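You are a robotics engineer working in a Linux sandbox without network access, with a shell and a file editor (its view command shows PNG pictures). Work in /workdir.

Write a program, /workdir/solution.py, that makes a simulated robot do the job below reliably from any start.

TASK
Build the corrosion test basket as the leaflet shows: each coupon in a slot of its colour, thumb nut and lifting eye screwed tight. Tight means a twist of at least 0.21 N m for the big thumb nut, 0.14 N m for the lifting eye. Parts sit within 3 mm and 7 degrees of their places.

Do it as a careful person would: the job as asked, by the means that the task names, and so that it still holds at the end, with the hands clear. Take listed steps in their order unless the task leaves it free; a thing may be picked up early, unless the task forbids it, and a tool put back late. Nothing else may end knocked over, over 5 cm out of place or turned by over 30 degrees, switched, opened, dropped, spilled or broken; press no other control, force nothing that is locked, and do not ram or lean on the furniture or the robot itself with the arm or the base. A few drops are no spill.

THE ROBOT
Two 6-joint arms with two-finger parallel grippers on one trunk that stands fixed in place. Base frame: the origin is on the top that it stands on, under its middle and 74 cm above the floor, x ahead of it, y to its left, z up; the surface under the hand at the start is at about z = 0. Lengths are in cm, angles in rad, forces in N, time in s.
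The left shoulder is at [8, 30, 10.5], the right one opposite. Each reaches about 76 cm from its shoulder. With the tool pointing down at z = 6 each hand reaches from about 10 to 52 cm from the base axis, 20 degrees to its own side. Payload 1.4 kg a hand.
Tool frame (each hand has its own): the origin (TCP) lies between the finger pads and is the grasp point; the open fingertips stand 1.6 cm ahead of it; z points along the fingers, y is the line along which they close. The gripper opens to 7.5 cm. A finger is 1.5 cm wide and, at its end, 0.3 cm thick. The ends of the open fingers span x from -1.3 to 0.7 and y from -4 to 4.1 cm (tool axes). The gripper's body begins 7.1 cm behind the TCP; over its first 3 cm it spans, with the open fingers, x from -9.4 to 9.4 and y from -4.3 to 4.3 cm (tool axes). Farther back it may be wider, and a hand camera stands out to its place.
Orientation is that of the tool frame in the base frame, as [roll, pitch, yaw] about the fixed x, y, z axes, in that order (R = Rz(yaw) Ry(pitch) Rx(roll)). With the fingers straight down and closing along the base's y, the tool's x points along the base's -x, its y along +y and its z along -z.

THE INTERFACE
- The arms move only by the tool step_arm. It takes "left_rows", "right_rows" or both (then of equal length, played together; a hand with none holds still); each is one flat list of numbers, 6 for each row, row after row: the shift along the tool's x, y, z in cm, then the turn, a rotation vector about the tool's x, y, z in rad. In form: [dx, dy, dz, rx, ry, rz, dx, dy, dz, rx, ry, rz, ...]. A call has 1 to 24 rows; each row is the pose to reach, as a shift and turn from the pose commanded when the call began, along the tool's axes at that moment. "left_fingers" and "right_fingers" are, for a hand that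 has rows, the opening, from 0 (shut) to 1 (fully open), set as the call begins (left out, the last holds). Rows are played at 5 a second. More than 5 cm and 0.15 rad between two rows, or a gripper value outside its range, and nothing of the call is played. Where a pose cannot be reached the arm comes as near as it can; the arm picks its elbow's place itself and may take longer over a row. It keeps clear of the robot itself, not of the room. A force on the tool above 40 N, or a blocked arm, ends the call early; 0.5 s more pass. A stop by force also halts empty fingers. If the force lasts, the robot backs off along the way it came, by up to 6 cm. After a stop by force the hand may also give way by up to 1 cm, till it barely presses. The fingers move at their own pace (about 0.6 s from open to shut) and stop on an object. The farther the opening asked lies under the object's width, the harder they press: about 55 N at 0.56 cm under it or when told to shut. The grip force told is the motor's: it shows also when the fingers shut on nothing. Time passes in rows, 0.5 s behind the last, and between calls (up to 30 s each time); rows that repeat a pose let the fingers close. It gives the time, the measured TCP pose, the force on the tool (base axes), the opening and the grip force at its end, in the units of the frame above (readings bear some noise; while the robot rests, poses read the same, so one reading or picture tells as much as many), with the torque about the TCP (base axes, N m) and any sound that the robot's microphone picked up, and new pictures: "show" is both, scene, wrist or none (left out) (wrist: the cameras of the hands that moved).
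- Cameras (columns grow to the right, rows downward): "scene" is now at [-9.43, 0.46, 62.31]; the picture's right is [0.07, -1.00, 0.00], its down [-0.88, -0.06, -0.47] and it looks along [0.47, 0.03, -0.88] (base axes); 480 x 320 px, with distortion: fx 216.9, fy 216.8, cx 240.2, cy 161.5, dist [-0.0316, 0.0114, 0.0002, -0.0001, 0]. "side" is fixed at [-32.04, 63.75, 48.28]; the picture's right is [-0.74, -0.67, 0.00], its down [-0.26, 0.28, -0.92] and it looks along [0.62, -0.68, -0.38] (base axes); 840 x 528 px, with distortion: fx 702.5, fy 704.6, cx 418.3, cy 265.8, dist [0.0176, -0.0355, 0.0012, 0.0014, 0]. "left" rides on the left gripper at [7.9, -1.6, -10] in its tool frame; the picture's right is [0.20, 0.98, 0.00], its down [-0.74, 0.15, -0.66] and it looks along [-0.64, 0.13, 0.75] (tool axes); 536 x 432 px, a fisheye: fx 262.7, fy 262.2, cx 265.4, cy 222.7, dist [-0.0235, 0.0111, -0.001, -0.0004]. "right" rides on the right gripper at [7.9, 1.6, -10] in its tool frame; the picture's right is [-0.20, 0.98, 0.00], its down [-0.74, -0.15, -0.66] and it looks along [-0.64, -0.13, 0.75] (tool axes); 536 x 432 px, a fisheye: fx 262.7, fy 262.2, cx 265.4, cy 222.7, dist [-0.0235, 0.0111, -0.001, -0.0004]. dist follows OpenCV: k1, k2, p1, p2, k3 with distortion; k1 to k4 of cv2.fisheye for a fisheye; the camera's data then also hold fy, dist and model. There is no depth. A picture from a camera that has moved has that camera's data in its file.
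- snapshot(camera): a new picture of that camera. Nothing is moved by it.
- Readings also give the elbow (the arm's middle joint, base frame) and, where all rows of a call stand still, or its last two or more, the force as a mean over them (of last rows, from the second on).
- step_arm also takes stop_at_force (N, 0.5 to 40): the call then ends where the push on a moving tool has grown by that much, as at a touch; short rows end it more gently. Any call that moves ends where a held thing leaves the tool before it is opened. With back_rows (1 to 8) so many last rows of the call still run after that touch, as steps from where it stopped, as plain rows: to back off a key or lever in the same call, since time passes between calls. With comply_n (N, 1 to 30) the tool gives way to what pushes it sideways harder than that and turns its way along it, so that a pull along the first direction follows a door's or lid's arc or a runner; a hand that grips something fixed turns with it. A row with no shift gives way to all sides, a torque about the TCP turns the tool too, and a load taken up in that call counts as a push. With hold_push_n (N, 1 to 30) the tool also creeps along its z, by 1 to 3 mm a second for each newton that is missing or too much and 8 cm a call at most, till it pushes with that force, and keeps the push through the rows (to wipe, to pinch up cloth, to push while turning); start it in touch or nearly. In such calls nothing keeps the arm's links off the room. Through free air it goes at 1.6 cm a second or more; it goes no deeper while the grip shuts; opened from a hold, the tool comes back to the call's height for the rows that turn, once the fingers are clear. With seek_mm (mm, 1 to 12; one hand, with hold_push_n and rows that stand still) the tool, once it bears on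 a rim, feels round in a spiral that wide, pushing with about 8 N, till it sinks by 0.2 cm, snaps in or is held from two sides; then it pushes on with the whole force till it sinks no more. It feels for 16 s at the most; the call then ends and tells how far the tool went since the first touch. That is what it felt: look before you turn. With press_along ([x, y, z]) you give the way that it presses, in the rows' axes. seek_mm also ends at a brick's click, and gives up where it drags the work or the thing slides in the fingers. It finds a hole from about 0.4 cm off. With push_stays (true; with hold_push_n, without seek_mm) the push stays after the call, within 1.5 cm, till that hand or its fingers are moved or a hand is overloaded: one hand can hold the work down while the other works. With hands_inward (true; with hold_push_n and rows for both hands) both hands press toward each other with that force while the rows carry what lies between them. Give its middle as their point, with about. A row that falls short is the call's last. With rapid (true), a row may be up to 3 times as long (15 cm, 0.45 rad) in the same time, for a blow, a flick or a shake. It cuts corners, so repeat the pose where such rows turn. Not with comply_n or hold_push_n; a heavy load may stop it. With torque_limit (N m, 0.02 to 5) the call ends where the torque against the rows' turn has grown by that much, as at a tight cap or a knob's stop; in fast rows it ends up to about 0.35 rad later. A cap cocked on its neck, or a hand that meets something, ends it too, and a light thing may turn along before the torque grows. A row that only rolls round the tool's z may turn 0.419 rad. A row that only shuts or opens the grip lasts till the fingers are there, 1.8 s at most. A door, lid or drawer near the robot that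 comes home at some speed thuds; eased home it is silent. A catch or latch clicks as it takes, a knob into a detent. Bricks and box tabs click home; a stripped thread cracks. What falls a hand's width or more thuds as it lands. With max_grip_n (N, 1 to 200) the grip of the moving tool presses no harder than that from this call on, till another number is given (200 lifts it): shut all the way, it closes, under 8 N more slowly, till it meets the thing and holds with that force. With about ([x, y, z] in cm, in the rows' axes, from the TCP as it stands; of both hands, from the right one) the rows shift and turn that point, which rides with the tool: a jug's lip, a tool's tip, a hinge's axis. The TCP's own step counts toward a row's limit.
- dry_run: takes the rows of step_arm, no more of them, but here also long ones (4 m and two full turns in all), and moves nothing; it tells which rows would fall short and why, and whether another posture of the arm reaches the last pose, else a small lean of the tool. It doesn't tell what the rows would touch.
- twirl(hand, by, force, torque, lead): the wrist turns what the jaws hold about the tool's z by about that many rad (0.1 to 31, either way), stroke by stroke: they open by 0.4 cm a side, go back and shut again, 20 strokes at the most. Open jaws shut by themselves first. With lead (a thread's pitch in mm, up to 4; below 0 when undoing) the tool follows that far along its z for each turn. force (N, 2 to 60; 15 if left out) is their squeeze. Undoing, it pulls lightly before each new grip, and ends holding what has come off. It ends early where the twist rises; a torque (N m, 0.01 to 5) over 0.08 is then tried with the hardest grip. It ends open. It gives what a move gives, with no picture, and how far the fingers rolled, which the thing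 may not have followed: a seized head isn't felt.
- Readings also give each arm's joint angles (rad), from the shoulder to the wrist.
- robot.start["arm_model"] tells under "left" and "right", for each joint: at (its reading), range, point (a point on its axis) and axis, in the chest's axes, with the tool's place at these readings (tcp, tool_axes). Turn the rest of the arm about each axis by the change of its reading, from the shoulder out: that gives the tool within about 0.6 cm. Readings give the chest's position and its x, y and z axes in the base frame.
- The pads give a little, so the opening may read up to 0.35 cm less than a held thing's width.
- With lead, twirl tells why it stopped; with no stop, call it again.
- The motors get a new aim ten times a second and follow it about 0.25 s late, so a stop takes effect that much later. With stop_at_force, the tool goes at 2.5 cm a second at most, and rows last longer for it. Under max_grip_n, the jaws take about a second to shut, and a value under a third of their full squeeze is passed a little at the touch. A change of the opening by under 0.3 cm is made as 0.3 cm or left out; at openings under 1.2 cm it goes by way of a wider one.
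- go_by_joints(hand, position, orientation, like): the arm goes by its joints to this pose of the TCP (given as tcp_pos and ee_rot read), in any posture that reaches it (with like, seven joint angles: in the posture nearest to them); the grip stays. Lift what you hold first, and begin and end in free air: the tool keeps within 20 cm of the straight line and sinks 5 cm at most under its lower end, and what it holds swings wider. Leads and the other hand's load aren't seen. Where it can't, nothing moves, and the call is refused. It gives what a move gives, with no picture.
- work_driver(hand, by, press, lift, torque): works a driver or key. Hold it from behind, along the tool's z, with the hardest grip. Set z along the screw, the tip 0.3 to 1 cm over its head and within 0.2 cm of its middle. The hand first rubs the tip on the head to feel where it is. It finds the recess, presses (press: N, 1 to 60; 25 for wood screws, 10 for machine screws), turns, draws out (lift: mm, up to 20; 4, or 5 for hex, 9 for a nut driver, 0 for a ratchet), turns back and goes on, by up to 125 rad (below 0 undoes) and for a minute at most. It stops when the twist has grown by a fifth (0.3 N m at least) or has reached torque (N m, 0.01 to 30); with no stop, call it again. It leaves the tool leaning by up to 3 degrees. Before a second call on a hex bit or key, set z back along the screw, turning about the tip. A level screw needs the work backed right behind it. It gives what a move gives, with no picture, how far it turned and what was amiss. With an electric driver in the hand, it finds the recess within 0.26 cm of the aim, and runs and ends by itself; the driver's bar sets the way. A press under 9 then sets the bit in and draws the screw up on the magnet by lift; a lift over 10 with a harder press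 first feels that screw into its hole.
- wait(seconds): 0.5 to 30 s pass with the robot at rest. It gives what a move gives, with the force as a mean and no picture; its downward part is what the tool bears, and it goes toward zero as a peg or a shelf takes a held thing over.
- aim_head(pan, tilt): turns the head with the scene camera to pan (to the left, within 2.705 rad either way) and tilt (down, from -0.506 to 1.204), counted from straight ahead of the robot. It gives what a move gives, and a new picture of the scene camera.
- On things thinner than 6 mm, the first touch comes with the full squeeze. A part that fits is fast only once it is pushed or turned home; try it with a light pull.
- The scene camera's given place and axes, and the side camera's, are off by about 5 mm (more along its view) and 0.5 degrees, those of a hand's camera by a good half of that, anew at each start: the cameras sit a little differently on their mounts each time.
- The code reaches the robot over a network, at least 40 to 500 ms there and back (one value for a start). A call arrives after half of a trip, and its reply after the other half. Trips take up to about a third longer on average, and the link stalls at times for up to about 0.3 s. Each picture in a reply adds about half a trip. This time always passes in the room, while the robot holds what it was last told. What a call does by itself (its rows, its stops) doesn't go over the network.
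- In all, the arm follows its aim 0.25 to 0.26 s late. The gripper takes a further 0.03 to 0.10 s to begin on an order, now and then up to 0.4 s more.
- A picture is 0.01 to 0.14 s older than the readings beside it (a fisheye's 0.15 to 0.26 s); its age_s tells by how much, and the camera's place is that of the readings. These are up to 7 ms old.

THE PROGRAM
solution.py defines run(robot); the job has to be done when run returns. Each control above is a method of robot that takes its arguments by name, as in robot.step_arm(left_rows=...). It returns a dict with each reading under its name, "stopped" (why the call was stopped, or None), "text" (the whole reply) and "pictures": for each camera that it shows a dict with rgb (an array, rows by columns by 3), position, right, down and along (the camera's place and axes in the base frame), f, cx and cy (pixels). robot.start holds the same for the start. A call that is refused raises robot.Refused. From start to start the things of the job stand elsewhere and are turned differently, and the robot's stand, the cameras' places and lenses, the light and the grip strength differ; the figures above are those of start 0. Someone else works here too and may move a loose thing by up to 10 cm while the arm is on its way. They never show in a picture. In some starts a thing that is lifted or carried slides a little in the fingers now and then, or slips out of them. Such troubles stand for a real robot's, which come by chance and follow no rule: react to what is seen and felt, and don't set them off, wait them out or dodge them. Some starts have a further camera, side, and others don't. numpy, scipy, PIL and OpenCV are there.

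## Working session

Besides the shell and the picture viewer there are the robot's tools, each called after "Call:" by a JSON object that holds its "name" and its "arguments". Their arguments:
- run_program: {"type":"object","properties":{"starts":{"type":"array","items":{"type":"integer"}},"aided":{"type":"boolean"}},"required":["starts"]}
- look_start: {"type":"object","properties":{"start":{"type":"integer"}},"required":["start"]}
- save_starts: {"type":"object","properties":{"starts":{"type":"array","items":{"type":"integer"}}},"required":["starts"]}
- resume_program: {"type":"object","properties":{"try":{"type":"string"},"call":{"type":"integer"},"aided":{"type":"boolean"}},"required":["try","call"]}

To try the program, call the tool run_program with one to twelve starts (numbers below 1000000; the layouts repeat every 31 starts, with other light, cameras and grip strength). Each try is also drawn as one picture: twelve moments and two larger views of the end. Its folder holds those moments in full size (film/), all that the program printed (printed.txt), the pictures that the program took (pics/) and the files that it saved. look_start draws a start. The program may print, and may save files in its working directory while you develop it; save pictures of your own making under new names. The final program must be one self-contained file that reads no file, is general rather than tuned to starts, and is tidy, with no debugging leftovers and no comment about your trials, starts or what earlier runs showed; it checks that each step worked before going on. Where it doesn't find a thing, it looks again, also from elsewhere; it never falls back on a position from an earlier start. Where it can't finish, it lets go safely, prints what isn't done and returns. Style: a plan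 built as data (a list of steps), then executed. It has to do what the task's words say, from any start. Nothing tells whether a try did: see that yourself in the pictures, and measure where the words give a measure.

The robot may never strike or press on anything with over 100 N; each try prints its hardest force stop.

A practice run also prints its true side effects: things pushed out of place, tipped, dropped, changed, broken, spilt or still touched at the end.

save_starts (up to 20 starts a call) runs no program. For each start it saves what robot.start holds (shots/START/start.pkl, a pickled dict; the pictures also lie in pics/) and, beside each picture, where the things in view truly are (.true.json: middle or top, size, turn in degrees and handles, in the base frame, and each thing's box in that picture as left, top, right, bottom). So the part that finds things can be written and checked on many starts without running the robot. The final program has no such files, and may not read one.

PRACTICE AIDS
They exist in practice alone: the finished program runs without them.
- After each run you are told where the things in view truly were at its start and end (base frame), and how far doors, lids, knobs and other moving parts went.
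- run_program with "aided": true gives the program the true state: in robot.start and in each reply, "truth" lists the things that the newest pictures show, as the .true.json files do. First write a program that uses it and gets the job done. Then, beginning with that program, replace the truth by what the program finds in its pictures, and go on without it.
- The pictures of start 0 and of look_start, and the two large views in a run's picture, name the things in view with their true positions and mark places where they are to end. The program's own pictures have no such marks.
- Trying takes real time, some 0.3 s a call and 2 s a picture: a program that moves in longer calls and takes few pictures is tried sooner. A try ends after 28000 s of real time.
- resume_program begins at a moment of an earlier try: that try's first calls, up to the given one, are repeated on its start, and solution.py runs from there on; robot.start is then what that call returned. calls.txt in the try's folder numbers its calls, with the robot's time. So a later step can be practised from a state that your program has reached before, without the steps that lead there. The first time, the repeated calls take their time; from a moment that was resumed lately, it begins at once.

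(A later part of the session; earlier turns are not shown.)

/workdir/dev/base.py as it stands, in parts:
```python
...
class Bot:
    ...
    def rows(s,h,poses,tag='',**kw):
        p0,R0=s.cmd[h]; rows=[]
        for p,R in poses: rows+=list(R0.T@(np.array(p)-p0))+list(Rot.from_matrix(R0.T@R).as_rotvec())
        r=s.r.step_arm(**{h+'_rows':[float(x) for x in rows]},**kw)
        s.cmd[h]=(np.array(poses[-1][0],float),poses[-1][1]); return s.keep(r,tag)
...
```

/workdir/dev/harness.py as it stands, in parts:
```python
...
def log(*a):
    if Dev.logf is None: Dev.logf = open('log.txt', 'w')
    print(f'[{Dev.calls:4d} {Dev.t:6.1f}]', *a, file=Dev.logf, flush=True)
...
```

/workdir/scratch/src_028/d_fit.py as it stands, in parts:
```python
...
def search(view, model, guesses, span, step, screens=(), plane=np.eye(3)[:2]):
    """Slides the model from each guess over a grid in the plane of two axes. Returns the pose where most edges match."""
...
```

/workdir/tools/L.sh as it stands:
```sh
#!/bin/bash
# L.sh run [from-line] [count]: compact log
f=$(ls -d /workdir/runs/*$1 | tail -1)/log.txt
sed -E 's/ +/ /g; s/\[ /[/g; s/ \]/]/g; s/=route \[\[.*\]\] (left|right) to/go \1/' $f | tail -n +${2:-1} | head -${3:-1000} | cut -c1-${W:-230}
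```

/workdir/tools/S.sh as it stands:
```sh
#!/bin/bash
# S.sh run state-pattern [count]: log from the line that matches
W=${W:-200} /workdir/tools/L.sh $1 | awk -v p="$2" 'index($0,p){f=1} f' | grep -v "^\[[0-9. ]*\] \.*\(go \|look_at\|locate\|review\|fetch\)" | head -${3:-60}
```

```bash
cd /workdir; W=200 tools/S.sh 029_start66 "fit sleeve" 200 | grep -v "fit[0-9]" | awk '/fit coupon 1/{exit} {print}'; W=200 tools/S.sh 029_start70 "fit sleeve" 200 | grep -v "fit[0-9]" | awk '/fit coupon 1/{exit} {print}'
```

```text
[67 162.2] STATE 67 4 fit sleeve
[67 162.2] fit <fit sleeve>
[68 162.2] ..pick sleeve grip(2.3 right w1.8 lean -30/30 to foot)
[68 162.2] ...=route None left to [8.27 61.97 24.86] lean 28
[68 162.2] ...=route None left to [8.27 61.97 24.86] lean 28
[68 162.2] ...=route None left to [8.27 61.97 24.86] lean 28
[74 185.2] ...=see True right sleeve est [48.11 -31.92 0.03] yaw 0.0 tilt 0.0 TRUE [49.0, -31.1, 2.0] z0 0.0 yaw -115.0 tilt 0
[75 188.2] ...=settle None miss [-0. 0.05 -0.12] rot [0.03 0.05 0.] droop [0 0 0 0 0 0]
[77 192.5] ...=settle None miss [-0.03 -0.06 0.04] rot [0.21 -0.06 0.18] droop [1 -1 3 -5 0 0]
[78 194.8] ...=fingers None tcp [47.88 -32.48 4.] lean 30 gap 1.69 F [1.3 0.4 0.4] lag [0 -2 6 -5 1 -1]
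[79 196.9] ..=pick None tcp [47.81 -32.43 6.63] lean 30 gap 1.69 F [0.2 0.2 -0.8] lag [0 -10 2 -5 0 -1]
[79 196.9] .insert sleeve 9.70 0.00
[79 196.9] ..take_aim sleeve 9.70
[81 202.0] ...=see True right sleeve est [23.2 -1.84 16.27] yaw 55.9 tilt 0.7 inhand [-1.61 0. 3.7] TRUE [23.8, -1.3, 18.2] z0 16.2 yaw -59.0 tilt 1
[81 202.0] ...=see True right foot est [24.25 0.33 0.28] yaw 56.6 tilt 0.2 TRUE [24.8, 0.7, 7.4] z0 0.0 yaw 57.0 tilt 0
[83 205.6] ..=settle None miss [0.04 0.04 -0.08] rot [-0.06 0.02 0.22] droop [1 -1 3 -5 0 0]
[84 207.9] ..=push_to 0.69 to 8.70 rel [0.17 0.08 9.39 0.05 -0.72 -0.12] F [0.2 0.4 2.6]
[85 209.4] ..=push_to 0.09 to 10.50 rel [0.04 0.04 10.59 0.2 -0.15 -0.11] F [-0.4 0.2 -0.4]
[85 209.4] ..take_aim sleeve 9.70
[87 211.1] ...=see True right sleeve est [22.9 -1.83 16.62] yaw 56.6 tilt 0.3 inhand [-1.61 -0.01 3.7] TRUE [23.4, -1.2, 18.6] z0 16.6 yaw -58.0 tilt 0
[87 211.1] ...=see True right foot est [24.32 0.28 0.27] yaw 56.4 tilt 0.3 TRUE [24.8, 0.7, 7.4] z0 0.0 yaw 57.0 tilt 0
[89 214.6] ..=settle None miss [0.08 0.03 -0.08] rot [0.17 -0.03 -0.13] droop [1 -1 3 -5 0 0]
[90 216.9] ..=push_to 0.60 to 8.70 rel [0.05 -0.06 9.3 -0.16 -0.52 0.06] F [-0.6 -1.5 2.3]
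[91 218.8] ..=push_to 2.80 to 6.20 rel [0.12 0.28 9. 1.78 -2.98 -0.33] F [0.9 -5.5 9.]
[91 218.8] TROUBLE the sleeve sticks on the rod
[91 218.8] recover <fit sleeve>
[92 220.5] fit <fit sleeve>
[92 220.5] .insert sleeve 9.70 0.00
[92 220.5] ..take_aim sleeve 9.70
[94 222.1] ...=see True right sleeve est [23.15 -1.98 16.63] yaw 56.4 tilt 4.5 inhand [-1.83 -0.04 3.57] TRUE [23.6, -1.3, 18.7] z0 16.7 yaw -58.0 tilt 6
[94 222.1] ...=see True right foot est [24.32 0.33 0.17] yaw 56.5 tilt 0.3 TRUE [24.8, 0.7, 7.4] z0 0.0 yaw 57.0 tilt 0
[96 225.7] ..=settle None miss [0.02 -0.02 0.04] rot [0.01 -0.14 0.07] droop [1 -1 3 -5 0 0]
[97 228.0] ..=push_to 0.55 to 8.70 rel [0.04 0.03 9.25 -0.09 -0.33 0.32] F [0.6 -2.1 2.]
[98 230.0] ..=push_to 2.80 to 6.20 rel [0.14 0.34 9. 2.72 -2.92 -0.37] F [2.1 -6.4 9.1]
[98 230.0] TROUBLE the sleeve sticks on the rod
[98 230.0] recover <fit sleeve>
[99 231.7] fit <fit sleeve>
[99 231.7] .insert sleeve 9.70 0.00
[99 231.7] ..take_aim sleeve 9.70
[101 233.3] ...=see True right sleeve est [22.31 -0.88 16.77] yaw 56.2 tilt 1.0 inhand [-1.77 -0.03 3.42] TRUE [22.9, -0.5, 18.8] z0 16.7 yaw -59.0 tilt 6
[101 233.3] ...=see True right foot est [24.2 0.32 0.19] yaw 56.7 tilt 0.5 TRUE [24.8, 0.7, 7.4] z0 0.0 yaw 57.0 tilt 0
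[103 236.9] ..=settle None miss [0.06 0.01 0.02] rot [-0.05 -0.18 0.04] droop [1 -1 3 -5 0 0]
[104 239.2] ..=push_to -0.05 to 8.70 rel [0.07 0.07 8.65 -0.02 -0.02 -0.01] F [-0.1 -1.3 -0.9]
[105 241.1] ..=push_to 0.54 to 6.20 rel [-0.03 0.12 6.74 0.37 -0.05 0.08] F [0. -0.5 1.8]
[106 243.1] ..=push_to 1.14 to 3.70 rel [-0.04 0.2 4.84 1.72 -0.93 -0.46] F [-1. -2. -0.1]
[106 243.1] .let_go sleeve
[108 245.5] ..=fingers None tcp [24.46 -0.25 13.99] lean 38 gap 2.69 F [0. -0.3 0.] lag [3 -3 7 -10 -2 -3]
[110 247.4] ..=see True right foot est [24.2 0.3 0.15] yaw 56.6 tilt 0.3 TRUE [24.8, 0.7, 7.4] z0 0.0 yaw 57.0 tilt 0
[110 247.4] .=see True right sleeve est [24.2 0.27 5.25] yaw 56.6 tilt 0.3 local [0. 0. 5.1 0. 0. 0.] TRUE [24.9, 0.7, 7.2] z0 5.2 yaw -93.0 tilt 0
[67 148.8] STATE 67 4 fit sleeve
[67 148.8] fit <fit sleeve>
[68 148.8] ..pick sleeve grip(2.2 left w1.8 lean -30/30 to foot)
[71 158.2] ...=see True left sleeve est [27.43 0.26 -0.03] yaw -0.0 tilt 0.0 TRUE [27.6, 0.3, 2.0] z0 0.0 yaw -85.0 tilt 0
[74 165.0] ...=settle None miss [-0.11 0.03 -0.02] rot [-0.27 0.01 0.11] droop [-1 -1 1 -3 0 5]
[75 167.3] ...=fingers None tcp [27.75 0.67 3.89] lean 30 gap 1.66 F [-0.5 0.4 -0.1] lag [0 0 0 -2 -1 4]
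[76 169.3] ..=pick None tcp [27.89 0.62 6.58] lean 30 gap 1.66 F [0.9 -0.6 -0.4] lag [-3 -13 5 1 1 6]
[76 169.3] .insert sleeve 9.70 0.00
[76 169.3] ..take_aim sleeve 9.70
[78 174.1] ...=see True left sleeve est [34.97 18.1 16.29] yaw 59.7 tilt 0.2 inhand [-1.49 0.01 3.68] TRUE [34.9, 18.0, 18.5] z0 16.5 yaw -26.0 tilt 0
[78 174.1] ...=see True left foot est [37.52 18.07 0.07] yaw -74.9 tilt 0.7 TRUE [37.4, 17.9, 7.4] z0 0.0 yaw -75.0 tilt 0
[80 177.4] ..=settle None miss [0.06 0.02 0.01] rot [0.23 0.05 -0.05] droop [-1 -1 1 -3 0 5]
[81 179.7] ..=push_to 0.55 to 8.70 rel [0. -0.04 9.25 -0.32 0.01 0.13] F [-0.9 1.8 2.6]
[82 181.5] ..=push_to 2.80 to 6.20 rel [-0.37 -0.34 9. -3.69 2.39 0.46] F [-4.8 5.1 9.5]
[82 181.5] TROUBLE the sleeve sticks on the rod
[82 181.5] recover <fit sleeve>
[83 183.2] fit <fit sleeve>
[83 183.2] .insert sleeve 9.70 0.00
[83 183.2] ..take_aim sleeve 9.70
[85 184.7] ...=see True left sleeve est [35.3 19.23 16.47] yaw 60.4 tilt 3.0 inhand [-1.65 0. 3.61] TRUE [35.2, 19.2, 18.8] z0 16.6 yaw -25.0 tilt 7
[85 184.7] ...=see True left foot est [37.45 18.02 0.03] yaw -75.4 tilt 0.5 TRUE [37.4, 17.9, 7.4] z0 0.0 yaw -75.0 tilt 0
[89 192.6] ..=settle None miss [-0. -0.05 0.04] rot [-0.08 0.06 -0.04] droop [-1 -5 5 -3 3 2]
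[90 194.8] ..=push_to 0.66 to 8.70 rel [-0.11 -0.19 9.36 -1.1 0.01 -0.21] F [1.2 -0.1 2.2]
[91 196.3] ..=push_to 0.00 to 10.50 rel [0.01 0.02 10.5 -0.23 0.03 0.09] F [-1.4 -0.6 -0.7]
[91 196.3] ..take_aim sleeve 9.70
[93 197.8] ...=see True left sleeve est [35.39 19.48 16.45] yaw 59.7 tilt 3.3 inhand [-1.83 0.06 3.48] TRUE [35.4, 19.3, 18.8] z0 16.7 yaw -26.0 tilt 4
[93 197.8] ...=see True left foot est [37.43 18.07 -0.01] yaw -75.4 tilt 0.8 TRUE [37.4, 17.9, 7.4] z0 0.0 yaw -75.0 tilt 0
[96 203.4] ..=settle None miss [-0.09 0.05 -0.] rot [0.06 -0. -0.14] droop [-2 -2 2 -3 3 2]
[97 205.7] ..=push_to 0.66 to 8.70 rel [-0.02 -0.25 9.36 -0.93 0.17 -0.06] F [1. -0.1 1.7]
[98 207.2] ..=push_to 0.17 to 10.50 rel [0.01 -0.09 10.67 -0.4 0.03 0.1] F [0.1 0.6 -0.7]
[99 208.4] ..=settle None miss [0.08 -0.03 0.09] rot [0.39 0.2 0.3] droop [-2 -2 2 -3 3 2]
[100 210.7] ..=push_to 0.68 to 8.70 rel [-0.1 -0.36 9.38 -1.36 0.33 -0.18] F [-0.2 0. 0.9]
[101 212.2] ..=push_to -0.03 to 10.50 rel [-0.03 -0.06 10.47 -0.14 0.1 -0.19] F [0.4 0.8 0.6]
[102 213.4] ..=settle None miss [0.05 -0.02 -0.04] rot [0.04 0.01 0.18] droop [-2 -2 2 -3 3 2]
[103 215.7] ..=push_to 0.67 to 8.70 rel [-0.14 -0.35 9.37 -1.19 0.48 -0.18] F [0.5 0.1 1.8]
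[104 217.1] ..=push_to 0.20 to 10.50 rel [-0.04 -0.09 10.7 -0.33 0.09 -0.09] F [-1.5 0.1 -0.9]
[106 220.7] ..=settle None miss [0.09 0. -0.06] rot [-0.04 -0. 0.] droop [-2 -5 3 -2 3 2]
[107 222.9] ..=push_to 0.66 to 8.70 rel [-0.04 -0.37 9.36 -1.06 0.59 -0.2] F [1.4 0.6 1.9]
[108 224.4] ..=push_to -0.13 to 10.50 rel [0. -0.03 10.37 0.01 0.24 0.04] F [0.4 0.5 -0.9]
[110 227.9] ..=settle None miss [0.05 0.02 0.04] rot [0.26 0.01 0.13] droop [-2 -3 2 0 2 2]
[111 230.1] ..=push_to 0.16 to 8.70 rel [-0.24 -0.1 8.86 -0.57 0.63 -0.22] F [0.4 -1. -0.6]
[112 232.0] ..=push_to 0.25 to 6.20 rel [-0.22 -0.08 6.45 -0.29 0.58 -0.07] F [0.2 0.5 -0.1]
[113 233.9] ..=push_to 0.19 to 3.70 rel [-0.2 -0.07 3.89 -0.26 0.68 -0.2] F [-0.6 -1.5 -1.1]
[114 235.7] ..=push_to 0.23 to 1.20 rel [-0.09 -0.05 1.43 -0.29 0.5 -0.1] F [0.1 -0.1 0.1]
[115 237.6] ..=push_to 0.24 to -0.45 rel [-0.12 -0.02 -0.21 -0.22 0.41 -0.04] F [-0.9 -0.4 -0.2]
[115 237.6] .let_go sleeve
[117 239.7] ..=fingers None tcp [37.13 18.61 8.77] lean 37 gap 2.67 F [-0.6 0. -1.4] lag [-1 -3 2 0 2 1]
[119 241.6] ..=see True left foot est [37.34 18.11 -0.09] yaw -75.2 tilt 0.1 TRUE [37.4, 17.9, 7.4] z0 0.0 yaw -75.0 tilt 0
[119 241.6] .=see True left sleeve est [37.34 18.1 5.01] yaw 59.8 tilt 0.1 local [0. 0. 5.1 -0. 0. 135.01] TRUE [37.4, 17.9, 7.2] z0 5.2 yaw -27.0 tilt 0
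```

```bash
cd /workdir; W=230 tools/L.sh 029_start66 | grep -v "fit[0-9]" | awk -F'[][ ]' '$2>=418 && $2<=445' | grep -v "=sweep" | head -50; echo ......; W=200 tools/L.sh 029_start66 | grep -v "fit[0-9]" | awk -F'[][ ]' '$2>=560 && $2<=625' | grep -v "=sweep" | head -70
```

```text
[420 829.5] ..=settle None miss [-0.08 0.07 0.18] rot [-0.05 0.01 -0.21] droop [-2 -5 8 -9 2 -2]
[421 832.0] ..=push_to -0.03 to 2.30 rel [0.04 -0.09 2.27 -0.08 -0.11 -0.12] F [-0.5 -1.6 -1.1]
[422 834.3] ..=push_to 0.55 to -0.45 rel [0.03 -0.08 0.1 -0.05 -0.5 -0.16] F [0.4 0.6 3.2]
[422 834.3] .let_go washer
[424 836.8] ..=fingers None tcp [24.59 -0.53 13.04] lean 21 gap 3.39 F [1. 0.5 0.8] lag [2 -6 9 -10 1 -3]
[426 838.3] ..=see True right foot est [24.33 0.05 0.04] yaw 56.6 tilt 0.4 TRUE [24.8, 0.7, 7.4] z0 0.0 yaw 57.0 tilt 0
[426 838.3] .=see True right washer est [24.37 -0.03 11.54] yaw 56.6 tilt 0.4 local [0. 0. 11.5 0. 0. 0.] TRUE [24.8, 0.7, 11.8] z0 11.6 yaw -32.0 tilt 0
[426 838.3] STATE 426 16 fit nut
[426 838.3] fit <fit nut>
[426 838.3] .fetch <fit nut>
[426 838.3] ..review
[427 838.3] ..pick nut grip(2.4 right w3.2 lean -20/20 to foot)
[427 838.3] ...go right [16.16 -24.97 4.06] lean 20
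[428 843.4] ! step_arm stopped in row 17 (right hand): the arm was blocked (arm near the robot's body); the commanded pose is now the measured one | stops so far: 1 / stopped in row 17 (right hand): the arm was blocked (arm near t
[428 843.4] TROUBLE the right arm was stopped: stopped in row 17 (right hand): the arm was blocked (arm near the robot's body); the commanded pose is now the measured one
[428 843.4] recover <fit nut>
[429 844.7] ! step_arm None | stops so far: 1
[429 844.7] .=fingers None tcp [16.49 -22.77 5.07] lean 16 gap 4.99 F [0.6 0.3 -0.2] lag [0 -1 0 0 0 0]
[430 846.5] ! step_arm None | stops so far: 1
[430 846.5] fit <fit nut>
[430 846.5] .fetch <fit nut>
[430 846.5] ..review
[431 846.5] ..pick nut grip(2.4 right w3.2 lean -20/20 to foot)
[431 846.5] ...go right [16.16 -24.97 4.06] lean 20
[432 848.4] ! step_arm None | right hand out of reach, approached as far as the arm can: row 3 (row 3: the arm would meet the robot's body; short by 1.2 cm and 0.017 rad) / stops so far: 1
[432 848.4] TROUBLE the right arm was stopped: out of reach
[432 848.4] recover <fit nut>
[433 849.7] ! step_arm None | stops so far: 1
[433 849.7] .=fingers None tcp [16.27 -24.03 4.66] lean 18 gap 4.99 F [1. 0.2 0.8] lag [0 0 0 0 0 0]
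[434 851.5] ! step_arm None | stops so far: 1
[434 851.5] fit <fit nut>
[434 851.5] .fetch <fit nut>
[434 851.5] ..review
[435 851.5] ..pick nut grip(2.4 right w3.2 lean -20/20 to foot)
[435 851.5] ...go right [16.26 -24.93 4.06] lean 20
[436 853.7] ! step_arm None | stops so far: 1
[437 853.7] ...=see True right nut est [16.28 -25.6 0.08] yaw -0.0 tilt 0.0 TRUE [17.2, -24.9, 0.7] z0 0.0 yaw -39.0 tilt 0
[438 856.5] ! step_arm None | stops so far: 1
[438 856.5] ...=settle None miss [0.06 -0.22 -0.34] rot [0.63 0.45 0.15] droop [0 0 0 0 0 0]
[439 857.8] ! step_arm None | right hand out of reach, approached as far as the arm can: row 3 (row 3: the arm would meet the robot's body; short by 0.4 cm and 0.0 rad) / stops so far: 1
[439 857.8] TROUBLE the right arm was stopped: out of reach
[439 857.8] recover <fit nut>
[440 859.1] ! step_arm None | stops so far: 1
[440 859.1] .=fingers None tcp [16.24 -25.18 2.37] lean 20 gap 4.99 F [0.4 0.5 0.9] lag [1 2 -2 1 0 -1]
[441 860.9] ! step_arm None | stops so far: 1
[441 860.9] fit <fit nut>
[441 860.9] .fetch <fit nut>
[441 860.9] ..review
[442 860.9] ..pick nut grip(2.4 right w3.2 lean -20/20 to foot)
[442 860.9] ...go right [16.49 -25.96 4.23] lean 20
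......
```

```bash
cd /workdir; cat > tools/enters.py <<'EOF'
import re,glob,collections
D=collections.defaultdict(list)
for f in sorted(glob.glob('/workdir/runs/02[5-9]_start*/log.txt')+glob.glob('/workdir/runs/03*_start*/log.txt')):
    kind=None; prev=''; rows=[l for l in open(f) if 'fit' not in l[14:19] and 'route' not in l and '!' not in l[:16]]
    for i,l in enumerate(rows):
        m=re.search(r'insert (\w+).* ([\d.]+) ([\d.]+)\s*$',l)
        if m: kind,depth=m.group(1),float(m.group(2))
        m=re.search(r'=push_to (\S+) to (\S+)',l)
        if m and '=settle' in rows[i-1]:
            n=re.search(r'=push_to (\S+) to (\S+)',rows[i+1]); 
            D[kind,round(float(m.group(2)),1)].append((float(m.group(1)),float(n.group(1)) if n and float(n.group(2))<float(m.group(2)) else None))
for k,v in sorted(D.items()):
    print(k,len(v),' '.join(f'{a:.2f}'+('' if b is None else f'/{b:.1f}') for a,b in sorted(v,key=lambda x:x[0]) if a>0.25))
EOF
python3 tools/enters.py; W=200 tools/L.sh 029_start66 | grep -v "fit[0-9]" | grep -v "stops so far" | awk '{n=substr($1,2)+0} n>=442 && n<=456' | head -20; echo ....; W=200 tools/L.sh 029_start66 | grep -v "fit[0-9]" | grep -v "None | stops so far" | awk '{n=substr($1,2)+0} n>=566 && n<=680' | grep -v "go \(left\|right\)" | head -70
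```

```text
[442 860.9] ..pick nut grip(2.4 right w3.2 lean -20/20 to foot)
[442 860.9] ...go right [16.49 -25.96 4.23] lean 20
[445 871.7] ...=see True right nut est [16.2 -25.6 0.08] yaw -0.0 tilt 0.0 TRUE [17.2, -24.9, 0.7] z0 0.0 yaw -39.0 tilt 0
[446 874.4] ...=settle None miss [-0.16 -0.16 -0.21] rot [0.5 0.03 0.31] droop [0 0 0 0 0 0]
[447 876.3] ...=settle None miss [-0.07 -0.06 -0.05] rot [0.27 0.05 0.27] droop [0 0 0 0 0 0]
[448 878.6] ...=fingers None tcp [16.34 -26.02 1.93] lean 20 gap 3.06 F [0.6 -1. 0.9] lag [2 -3 -1 0 3 1]
[449 880.7] ..=pick None tcp [16.29 -26.01 4.86] lean 20 gap 3.06 F [-0.3 0.7 -0.1] lag [0 0 -4 6 3 2]
[449 880.7] .insert nut 1.95 0.00
[449 880.7] ..take_aim nut 1.95
[449 880.7] ...go right [22.64 -2.1 18.25] lean 20
[452 890.9] ...=see True right nut est [23.14 -2.42 16.27] yaw -123.7 tilt 0.5 inhand [-0.22 0.01 1.99] TRUE [23.6, -1.7, 16.9] z0 16.3 yaw -163.0 tilt 1
[452 890.9] ...=see True right foot est [24.29 -0.02 0.19] yaw 56.9 tilt 0.6 TRUE [24.8, 0.7, 7.4] z0 0.0 yaw 57.0 tilt 0
[454 894.5] ..=settle None miss [0.04 0.02 -0.01] rot [0.01 0.01 0.08] droop [0 0 0 0 0 0]
[455 896.8] ..=push_to 0.36 to 0.95 rel [0.03 0.11 1.31 0.08 0.53 -0.24] F [0.1 0.1 0.1]
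[456 898.7] ..=push_to 0.16 to -0.45 rel [0.1 0.11 -0.29 0.1 0.24 -0.32] F [-0.4 0.2 0.6]
[456 898.7] .let_go nut
....Traceback (most recent call last):
  File "/workdir/tools/enters.py", line 12, in <module>
    for k,v in sorted(D.items()):
               ~~~~~~^^^^^^^^^^^
TypeError: '<' not supported between instances of 'str' and 'NoneType'
```

```bash
cd /workdir; sed -i 's/kind=None;/kind="";/' tools/enters.py; python3 tools/enters.py;  W=200 tools/S.sh 029_start66 "fit eye" 600 | grep -v "fit[0-9]" | grep -v "None | stops so far" | head -90
```

```text
('', -0.1) 4 
('', 0.4) 65 0.26/0.4 0.28/0.4 0.28/0.8 0.28/0.5 0.29/0.5 0.29/0.5 0.37/1.1 0.38/1.2 0.41/1.2 0.66 0.67 0.67 0.70 0.70 0.71 0.71 0.71 0.71 0.72 0.73 0.74 0.96 0.96 0.96 0.98 0.99 1.15 1.21
('', 0.5) 6 0.35/0.7
('', 0.9) 5 0.41/0.2 0.97
('', 2.3) 4 
('', 4.7) 4 
('', 8.7) 7 0.27/0.1 0.29/0.1 0.69
('', 12.3) 6 
('carrier', 0.5) 24 0.26/0.8 0.30/0.6 0.37/1.2 0.44/0.8 0.49/0.6 0.71
('carrier', 12.3) 25 0.26/0.3 0.80 0.82
('coupon', 0.4) 133 0.27/0.5 0.30/0.5 0.32/0.4 0.47/0.6 0.65 0.73 0.83 0.84 0.86 0.88 0.88 0.89 0.91 0.92 0.96 0.97 0.97 0.99 0.99 0.99 0.99 1.00 1.02 1.04
('eye', -0.3) 34 0.27/0.4 0.29/0.4 0.29/0.4 0.29/0.4 0.32/0.5 0.32/0.5 0.34/0.5 0.34/0.5 0.46/0.6 0.49/0.4 0.53/0.6 0.60/0.5 0.73 0.75 0.77 0.80 0.81 0.83 0.83 0.84 0.84 0.84 0.86 0.88 0.89 0.89 0.90 0.91 0.93 0.97 0.99 1.01 1.13
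('guard', 0.4) 59 0.27/0.5 0.28/0.5 0.45/1.3 0.75 0.86 0.98 0.98 1.00 1.03 1.03 1.03
('keeper', -0.1) 17 0.27/0.6 0.32/0.5 0.59/0.9
('keeper', 0.4) 13 
('keeper', 4.7) 17 
('nut', 0.9) 22 0.54/0.3 0.68 0.68 0.78 0.85 0.86 0.87 0.87 0.87
('sleeve', 8.7) 53 0.51/0.5 0.55/2.8 0.55/2.8 0.60/0.6 0.60/2.8 0.62 0.66 0.66 0.66 0.67 0.68 0.69 0.71 0.77 0.79 0.82 0.82 0.83 0.84 0.89 0.90 0.91 0.93 0.93 0.93 0.93 0.96 0.96 0.97 0.98
('washer', 2.3) 24 0.28/0.4 0.42/0.7 0.66 1.02 1.02 1.02 1.03 1.03 1.11
```

```bash
cd /workdir; tail -5 runs/029_start66/log.txt | cut -c1-200; wc -l runs/029_start66/log.txt;  W=200 tools/L.sh 029_start66 | grep -a -v "fit[0-9]" | grep -a -v "None | stops so far" | awk '/STATE.*18 fit/{f=1} f' | grep -a -v "go \(left\|right\)" | head -120
```

```text
[ 853 1661.3] steel coupon [ 1.81 -3.03  2.  ] 301 0
[ 853 1661.3] guard rod [-0.09  4.56  2.  ] 91 0
[ 853 1661.3] guard rod [-3.94 -2.29  2.  ] 210 0
[ 853 1661.3] guard rod [ 4.03 -2.27  2.  ] 331 0
[ 853 1661.3] EVAL ALL IN PLACE
1706 runs/029_start66/log.txt
```

```bash
cd /workdir; grep -a STATE runs/029_start66/log.txt | tail -5; tools/L.sh 029_start66 1 5000 | wc -l; W=170 tools/L.sh 029_start66 1 5000 | grep -a -v "fit[0-9]" | grep -a -v "None | stops so far" | awk '/STATE [0-9]* 18/{f=1} f' | grep -a -v "go \(left\|right\)" | head -100
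```

```text
[ 426  838.3] STATE 426 16 fit nut
[ 460  902.8] STATE 460 17 screw nut
[ 556 1083.9] STATE 556 18 fit eye
[ 778 1506.8] STATE 778 19 screw eye
[ 852 1661.3] STATE 852 end
1706
[556 1083.9] STATE 556 18 fit eye
[556 1083.9] fit <fit eye>
[556 1083.9] .fetch <fit eye>
[556 1083.9] ..review
[557 1083.9] ..pick eye grip(1.3 right w3.1 lean 80/100 to foot)
[559 1088.5] ...=see True right eye est [42.07 -10.23 1.36] yaw 171.1 tilt 103.0 TRUE [43.1, -6.8, 0.8] z0 -0.7 yaw 171.0 tilt 104
[562 1095.7] ...=settle None miss [0.1 -0.19 -0.02] rot [-0.1 0.16 0.14] droop [1 -6 2 1 0 -2]
[563 1098.0] ...=fingers None tcp [42.76 -7.2 1.98] lean 3 gap 3.17 F [2.8 1.8 1.3] lag [1 -4 10 1 1 -2]
[564 1100.3] ..=pick None tcp [42.93 -7.08 5.12] lean 2 gap 3.17 F [3.8 2.1 0.5] lag [2 -9 10 3 -2 -4]
[564 1100.3] .insert eye 0.70 0.00
[564 1100.3] ..take_aim eye 0.70
[567 1107.4] ...=see False right eye est [24.76 0.19 16.12] yaw 173.1 tilt 0.4 inhand [3.07 0. 0.77] TRUE [25.3, 1.4, 18.5] z0 16.0 yaw 175.0 tilt 3
[567 1107.4] ...=see False right foot est [24.31 -0.08 0.] yaw 53.2 tilt 0.0 TRUE [24.8, 0.6, 7.4] z0 0.0 yaw 54.0 tilt 0
[569 1110.1] ...=see True right eye est [21.93 1.24 17.86] yaw 173.9 tilt 2.6 inhand [3.03 0.17 0.83] TRUE [22.6, 2.3, 20.2] z0 17.7 yaw 176.0 tilt 3
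[569 1110.1] ...=see False right foot est [24.31 -0.08 0.] yaw 53.2 tilt 0.0 TRUE [24.8, 0.6, 7.4] z0 0.0 yaw 54.0 tilt 0
[571 1113.1] ...=see True right eye est [27.97 -0.06 16.36] yaw 173.5 tilt 4.4 inhand [3.01 0.2 0.81] TRUE [28.6, 1.1, 18.8] z0 16.3 yaw 175.0 tilt 3
[571 1113.1] ...=see False right foot est [24.31 -0.08 0.] yaw 53.2 tilt 0.0 TRUE [24.8, 0.6, 7.4] z0 0.0 yaw 54.0 tilt 0
[571 1113.1] ...look_at foot [right]
[574 1120.7] ....=see True right foot est [24.32 -0.03 0.14] yaw 53.2 tilt 0.4 TRUE [24.8, 0.6, 7.4] z0 0.0 yaw 54.0 tilt 0
[578 1132.1] ! step_arm stopped in row 7 (right hand): the held thing left the tool; the commanded pose is now the measured one | heard: thud / stops so far: 1 / stopped 
[578 1132.1] TROUBLE the right arm was stopped: stopped in row 7 (right hand): the held thing left the tool; the commanded pose is now the measured one
[578 1132.1] recover <fit eye>
[579 1133.8] .=fingers None tcp [24.07 -1.44 18.14] lean 102 gap 4.33 F [0.5 0. 0.4] lag [0 0 -1 0 2 0]
[580 1135.8] .look_at eye [right]
[582 1140.8] ...=see True right foot est [24.34 -0.01 0.09] yaw 53.2 tilt 0.3 TRUE [24.8, 0.6, 7.4] z0 0.0 yaw 54.0 tilt 0
[582 1140.8] ..=see False right eye est [24.34 -0.08 14.19] yaw 173.2 tilt 0.3 local [0. 0. 14.1 0. 0. 120.01] TRUE [29.9, 14.3, 0.9] z0 -0.8 yaw -179.0 tilt 104
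[585 1144.5] ...=see True right foot est [24.41 -0.02 0.11] yaw 53.0 tilt 0.6 TRUE [24.8, 0.6, 7.4] z0 0.0 yaw 54.0 tilt 0
[585 1144.5] ..=see False right eye est [24.45 -0.16 14.21] yaw 173.0 tilt 0.6 local [0. 0. 14.1 0. 0. 120.01] TRUE [29.9, 14.3, 0.9] z0 -0.8 yaw -179.0 tilt 104
[586 1144.5] .hunt eye
[590 1155.2] ..inspect eye [29.79 15.36]
[595 1167.6] ...=find [[30.07 11.4 1.41],0.63] 
[595 1167.6] ...=see True left eye est [29.97 11.46 1.39] yaw 178.8 tilt 103.0 TRUE [29.9, 14.3, 0.9] z0 -0.8 yaw -179.0 tilt 104
[595 1167.6] ..=inspect [left,] eye est [29.97 11.46 1.39] yaw 178.8 tilt 103.0 TRUE [29.9, 14.3, 0.9] z0 -0.8 yaw -179.0 tilt 104
[595 1167.6] fit <fit eye>
[595 1167.6] .fetch <fit eye>
[595 1167.6] ..review
[596 1167.6] ..pick eye grip(1.9 left w3.1 lean 85/85 to foot)
[598 1174.1] ...=see True left eye est [29.8 11.54 1.36] yaw -180.0 tilt 103.0 TRUE [29.9, 14.3, 0.9] z0 -0.8 yaw -179.0 tilt 104
[600 1178.9] ...=settle None miss [-0.03 -0.02 -0.03] rot [0.02 0.08 -0.35] droop [1 1 0 -2 1 -2]
[601 1181.2] ...=fingers None tcp [29.73 14.82 1.69] lean 18 gap 3.19 F [0.5 0. -0.1] lag [4 4 -3 1 1 -6]
[602 1183.4] ..=pick None tcp [29.74 14.81 4.64] lean 18 gap 3.19 F [-0.2 1.3 0.3] lag [1 3 -7 6 -2 -1]
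[602 1183.4] .insert eye 0.70 0.00
[602 1183.4] ..take_aim eye 0.70
[605 1192.8] ...=see True left eye est [24.64 0.05 16.24] yaw 53.0 tilt 3.7 inhand [3.13 -0. 1.27] TRUE [25.7, 0.2, 18.6] z0 16.2 yaw 57.0 tilt 1
[605 1192.8] ...=see True left foot est [23.87 0.24 0.11] yaw 53.2 tilt 0.9 TRUE [24.8, 0.6, 7.4] z0 0.0 yaw 54.0 tilt 0
[606 1195.2] ..=settle None miss [-0.03 -0.05 -0.01] rot [-0.15 0.18 0.01] droop [1 1 0 -2 1 -2]
[607 1197.5] ..=push_to 0.87 to -0.30 rel [-0.28 -0.11 0.57 -1.42 1.17 -0.07] F [0.5 -0.2 0.3]
[608 1199.1] ..=push_to -0.07 to 1.50 rel [-0.1 0.02 1.43 -0.04 0.04 -0.19] F [0.7 0.2 -1.5]
[608 1199.1] ..take_aim eye 0.70
[610 1200.7] ...=see True left eye est [24.4 0.33 16.34] yaw 53.4 tilt 2.0 inhand [3.17 -0.03 1.18] TRUE [25.2, 0.4, 18.8] z0 16.4 yaw 58.0 tilt 4
[610 1200.7] ...=see True left foot est [24.04 0.27 0.06] yaw 53.2 tilt 0.8 TRUE [24.8, 0.6, 7.4] z0 0.0 yaw 54.0 tilt 0
[613 1207.6] ..=settle None miss [-0.04 0.09 -0.21] rot [-0.06 0.28 0.28] droop [6 -2 -3 -2 -5 3]
[614 1209.7] ..=push_to 0.91 to -0.30 rel [-0.18 -0.17 0.61 -1.33 1.18 -0.] F [-0.7 -1.6 1.]
[615 1211.3] ..=push_to 0.23 to 1.50 rel [-0.05 -0. 1.73 -0.46 0.27 0.08] F [-1. 1.1 0.1]
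[617 1214.9] ..=settle None miss [0.01 0.02 0.09] rot [-0.13 -0.09 -0.13] droop [7 0 -3 -2 -6 2]
[618 1217.3] ..=push_to 0.91 to -0.30 rel [-0.2 -0.19 0.61 -1.17 1.11 -0.24] F [1.1 0.4 1.8]
[619 1218.8] ..=push_to 0.22 to 1.50 rel [0.07 -0.04 1.72 -0.3 0.12 0.25] F [-0.8 -0.5 -2.6]
[620 1220.1] ..=settle None miss [0.04 -0.05 0.09] rot [-0.02 -0.21 -0.01] droop [7 0 -3 -2 -6 2]
[621 1222.5] ..=push_to 0.90 to -0.30 rel [-0.14 -0.18 0.6 -1.23 0.92 0.11] F [0.8 -0.3 0.8]
[622 1224.0] ..=push_to 0.13 to 1.50 rel [-0.01 -0.04 1.63 -0.32 0.12 -0.15] F [-0.8 -0.5 -2.]
[625 1230.0] ..=settle None miss [0.1 0.07 0.05] rot [-0.13 -0.01 -0.01] droop [5 3 -4 -1 -5 4]
[626 1232.3] ..=push_to 0.89 to -0.30 rel [-0.23 -0.21 0.59 -1.36 1.29 -0.] F [0.5 0.3 1.2]
[627 1233.9] ..=push_to -0.08 to 1.50 rel [-0.07 0.02 1.42 -0.06 0.01 -0.21] F [0.6 -0.9 -0.4]
[630 1239.9] ..=settle None miss [0.03 0.06 0.05] rot [-0.24 0. -0.] droop [8 0 0 0 -10 6]
[631 1242.3] ..=push_to 0.88 to -0.30 rel [-0.21 -0.12 0.58 -1.19 1.09 -0.18] F [0.8 0.7 0.1]
[632 1243.9] ..=push_to 0.09 to 1.50 rel [0.05 0. 1.59 -0.21 0.29 -0.26] F [-0.3 -0.5 -1.]
[633 1245.2] ..=settle None miss [-0.05 -0.04 0.05] rot [0.27 -0.07 0.05] droop [8 0 0 0 -10 6]
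[634 1247.5] ..=push_to 0.91 to -0.30 rel [-0.24 -0.22 0.61 -1.45 1.15 -0.] F [0.4 -1.7 -0.9]
[635 1249.0] ..=push_to 0.05 to 1.50 rel [-0.06 0.02 1.55 -0.09 0.24 -0.38] F [-0.4 1.7 -1.1]
[637 1252.7] ..=settle None miss [0. -0.06 0.01] rot [0.15 -0.03 -0.13] droop [7 -1 0 1 -7 4]
[638 1255.0] ..=push_to 0.90 to -0.30 rel [-0.26 -0.21 0.6 -1.35 1.3 -0.23] F [0.6 0.7 0.7]
[639 1256.5] ..=push_to 0.06 to 1.50 rel [-0.07 -0.1 1.56 -0.23 0.18 -0.04] F [0.6 1. -1.2]
[641 1260.2] ..=settle None miss [0.03 0.03 -0.05] rot [0.1 -0.06 0.08] droop [6 -1 -2 4 -5 6]
[642 1262.6] ..=push_to 0.91 to -0.30 rel [-0.28 -0.24 0.61 -1.36 1.08 -0.12] F [-0.2 -0.7 0.4]
[643 1264.1] ..=push_to 0.03 to 1.50 rel [0. 0. 1.53 -0.16 0.37 -0.03] F [-0.1 1.2 0.]
[644 1265.4] ..=settle None miss [-0.02 -0.07 0.05] rot [0.21 -0.05 -0.14] droop [6 -1 -2 4 -5 6]
[645 1267.7] ..=push_to 0.88 to -0.30 rel [-0.19 -0.21 0.58 -1.33 1.08 0.05] F [0.5 0.3 2.1]
[646 1269.2] ..=push_to -0.00 to 1.50 rel [-0.11 -0.01 1.5 0.05 0.26 -0.15] F [0.3 -0.7 -0.7]
[647 1270.6] ..=settle None miss [0.01 -0.04 -0.05] rot [-0.19 -0.03 -0.24] droop [6 -1 -2 4 -5 6]
[648 1272.9] ..=push_to 0.86 to -0.30 rel [-0.25 -0.26 0.56 -1.27 1.25 0.11] F [0.5 0.5 1.2]
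[649 1274.4] ..=push_to -0.10 to 1.50 rel [-0.05 0.06 1.4 0.08 0.13 -0.21] F [0.2 -1. -0.5]
[652 1280.4] ..=settle None miss [0.03 -0.02 0.02] rot [-0.07 0.05 -0.] droop [7 -1 -2 4 -5 4]
[653 1282.7] ..=push_to 0.75 to -0.30 rel [-0.08 -0.09 0.45 -1.19 1.08 0.11] F [-1.4 2.7 0.5]
[654 1284.2] ..=push_to 0.01 to 1.50 rel [-0.02 0.07 1.51 -0.24 0.22 -0.15] F [-0.3 0.6 -0.1]
[655 1285.6] ..=settle None miss [-0.01 0.07 0.02] rot [-0.18 0.08 0.12] droop [7 -1 -2 4 -5 4]
[656 1287.9] ..=push_to 0.85 to -0.30 rel [-0.19 -0.23 0.55 -1.23 1.19 -0.01] F [0.4 0.2 0.5]
[657 1289.4] ..=push_to -0.05 to 1.50 rel [0.03 0.03 1.45 -0.06 0.16 0.13] F [0.8 -0.3 -1.2]
[658 1290.8] ..=settle None miss [-0.06 0. -0.] rot [0.16 0.17 0.23] droop [7 -1 -2 4 -5 4]
[659 1293.2] ..=push_to 0.85 to -0.30 rel [-0.19 -0.2 0.55 -1.24 1.07 0.22] F [-0.6 0.8 0.5]
[660 1294.7] ..=push_to -0.09 to 1.50 rel [0.02 0.05 1.41 0.02 0. -0.21] F [-0.5 -0.1 -1.]
[661 1296.0] ..=settle None miss [0.03 -0.02 0.1] rot [-0.02 -0.15 0.11] droop [7 -1 -2 4 -5 4]
[662 1298.3] ..=push_to 0.84 to -0.30 rel [-0.13 -0.16 0.54 -1.35 1.06 0.05] F [0. 0. -0.4]
[663 1299.9] ..=push_to 0.07 to 1.50 rel [0.01 0.02 1.57 -0.08 0.12 0.08] F [0.2 0.1 -0.7]
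[664 1301.2] ..=settle None miss [-0.03 0.06 -0.06] rot [-0.24 0.06 0.21] droop [7 -1 -2 4 -5 4]
[665 1303.5] ..=push_to 0.85 to -0.30 rel [-0.19 -0.2 0.55 -1.23 0.81 -0.12] F [-0.2 0.4 0.3]
[666 1305.1] ..=push_to 0.07 to 1.50 rel [-0.03 -0.02 1.57 -0.19 0.19 0.02] F [-0.8 -0.3 -1.1]
[666 1305.1] TROUBLE the eye does not go into its place
[666 1305.1] recover <fit eye>
[667 1306.5] fit <fit eye>
[667 1306.5] .fetch <fit eye>
```

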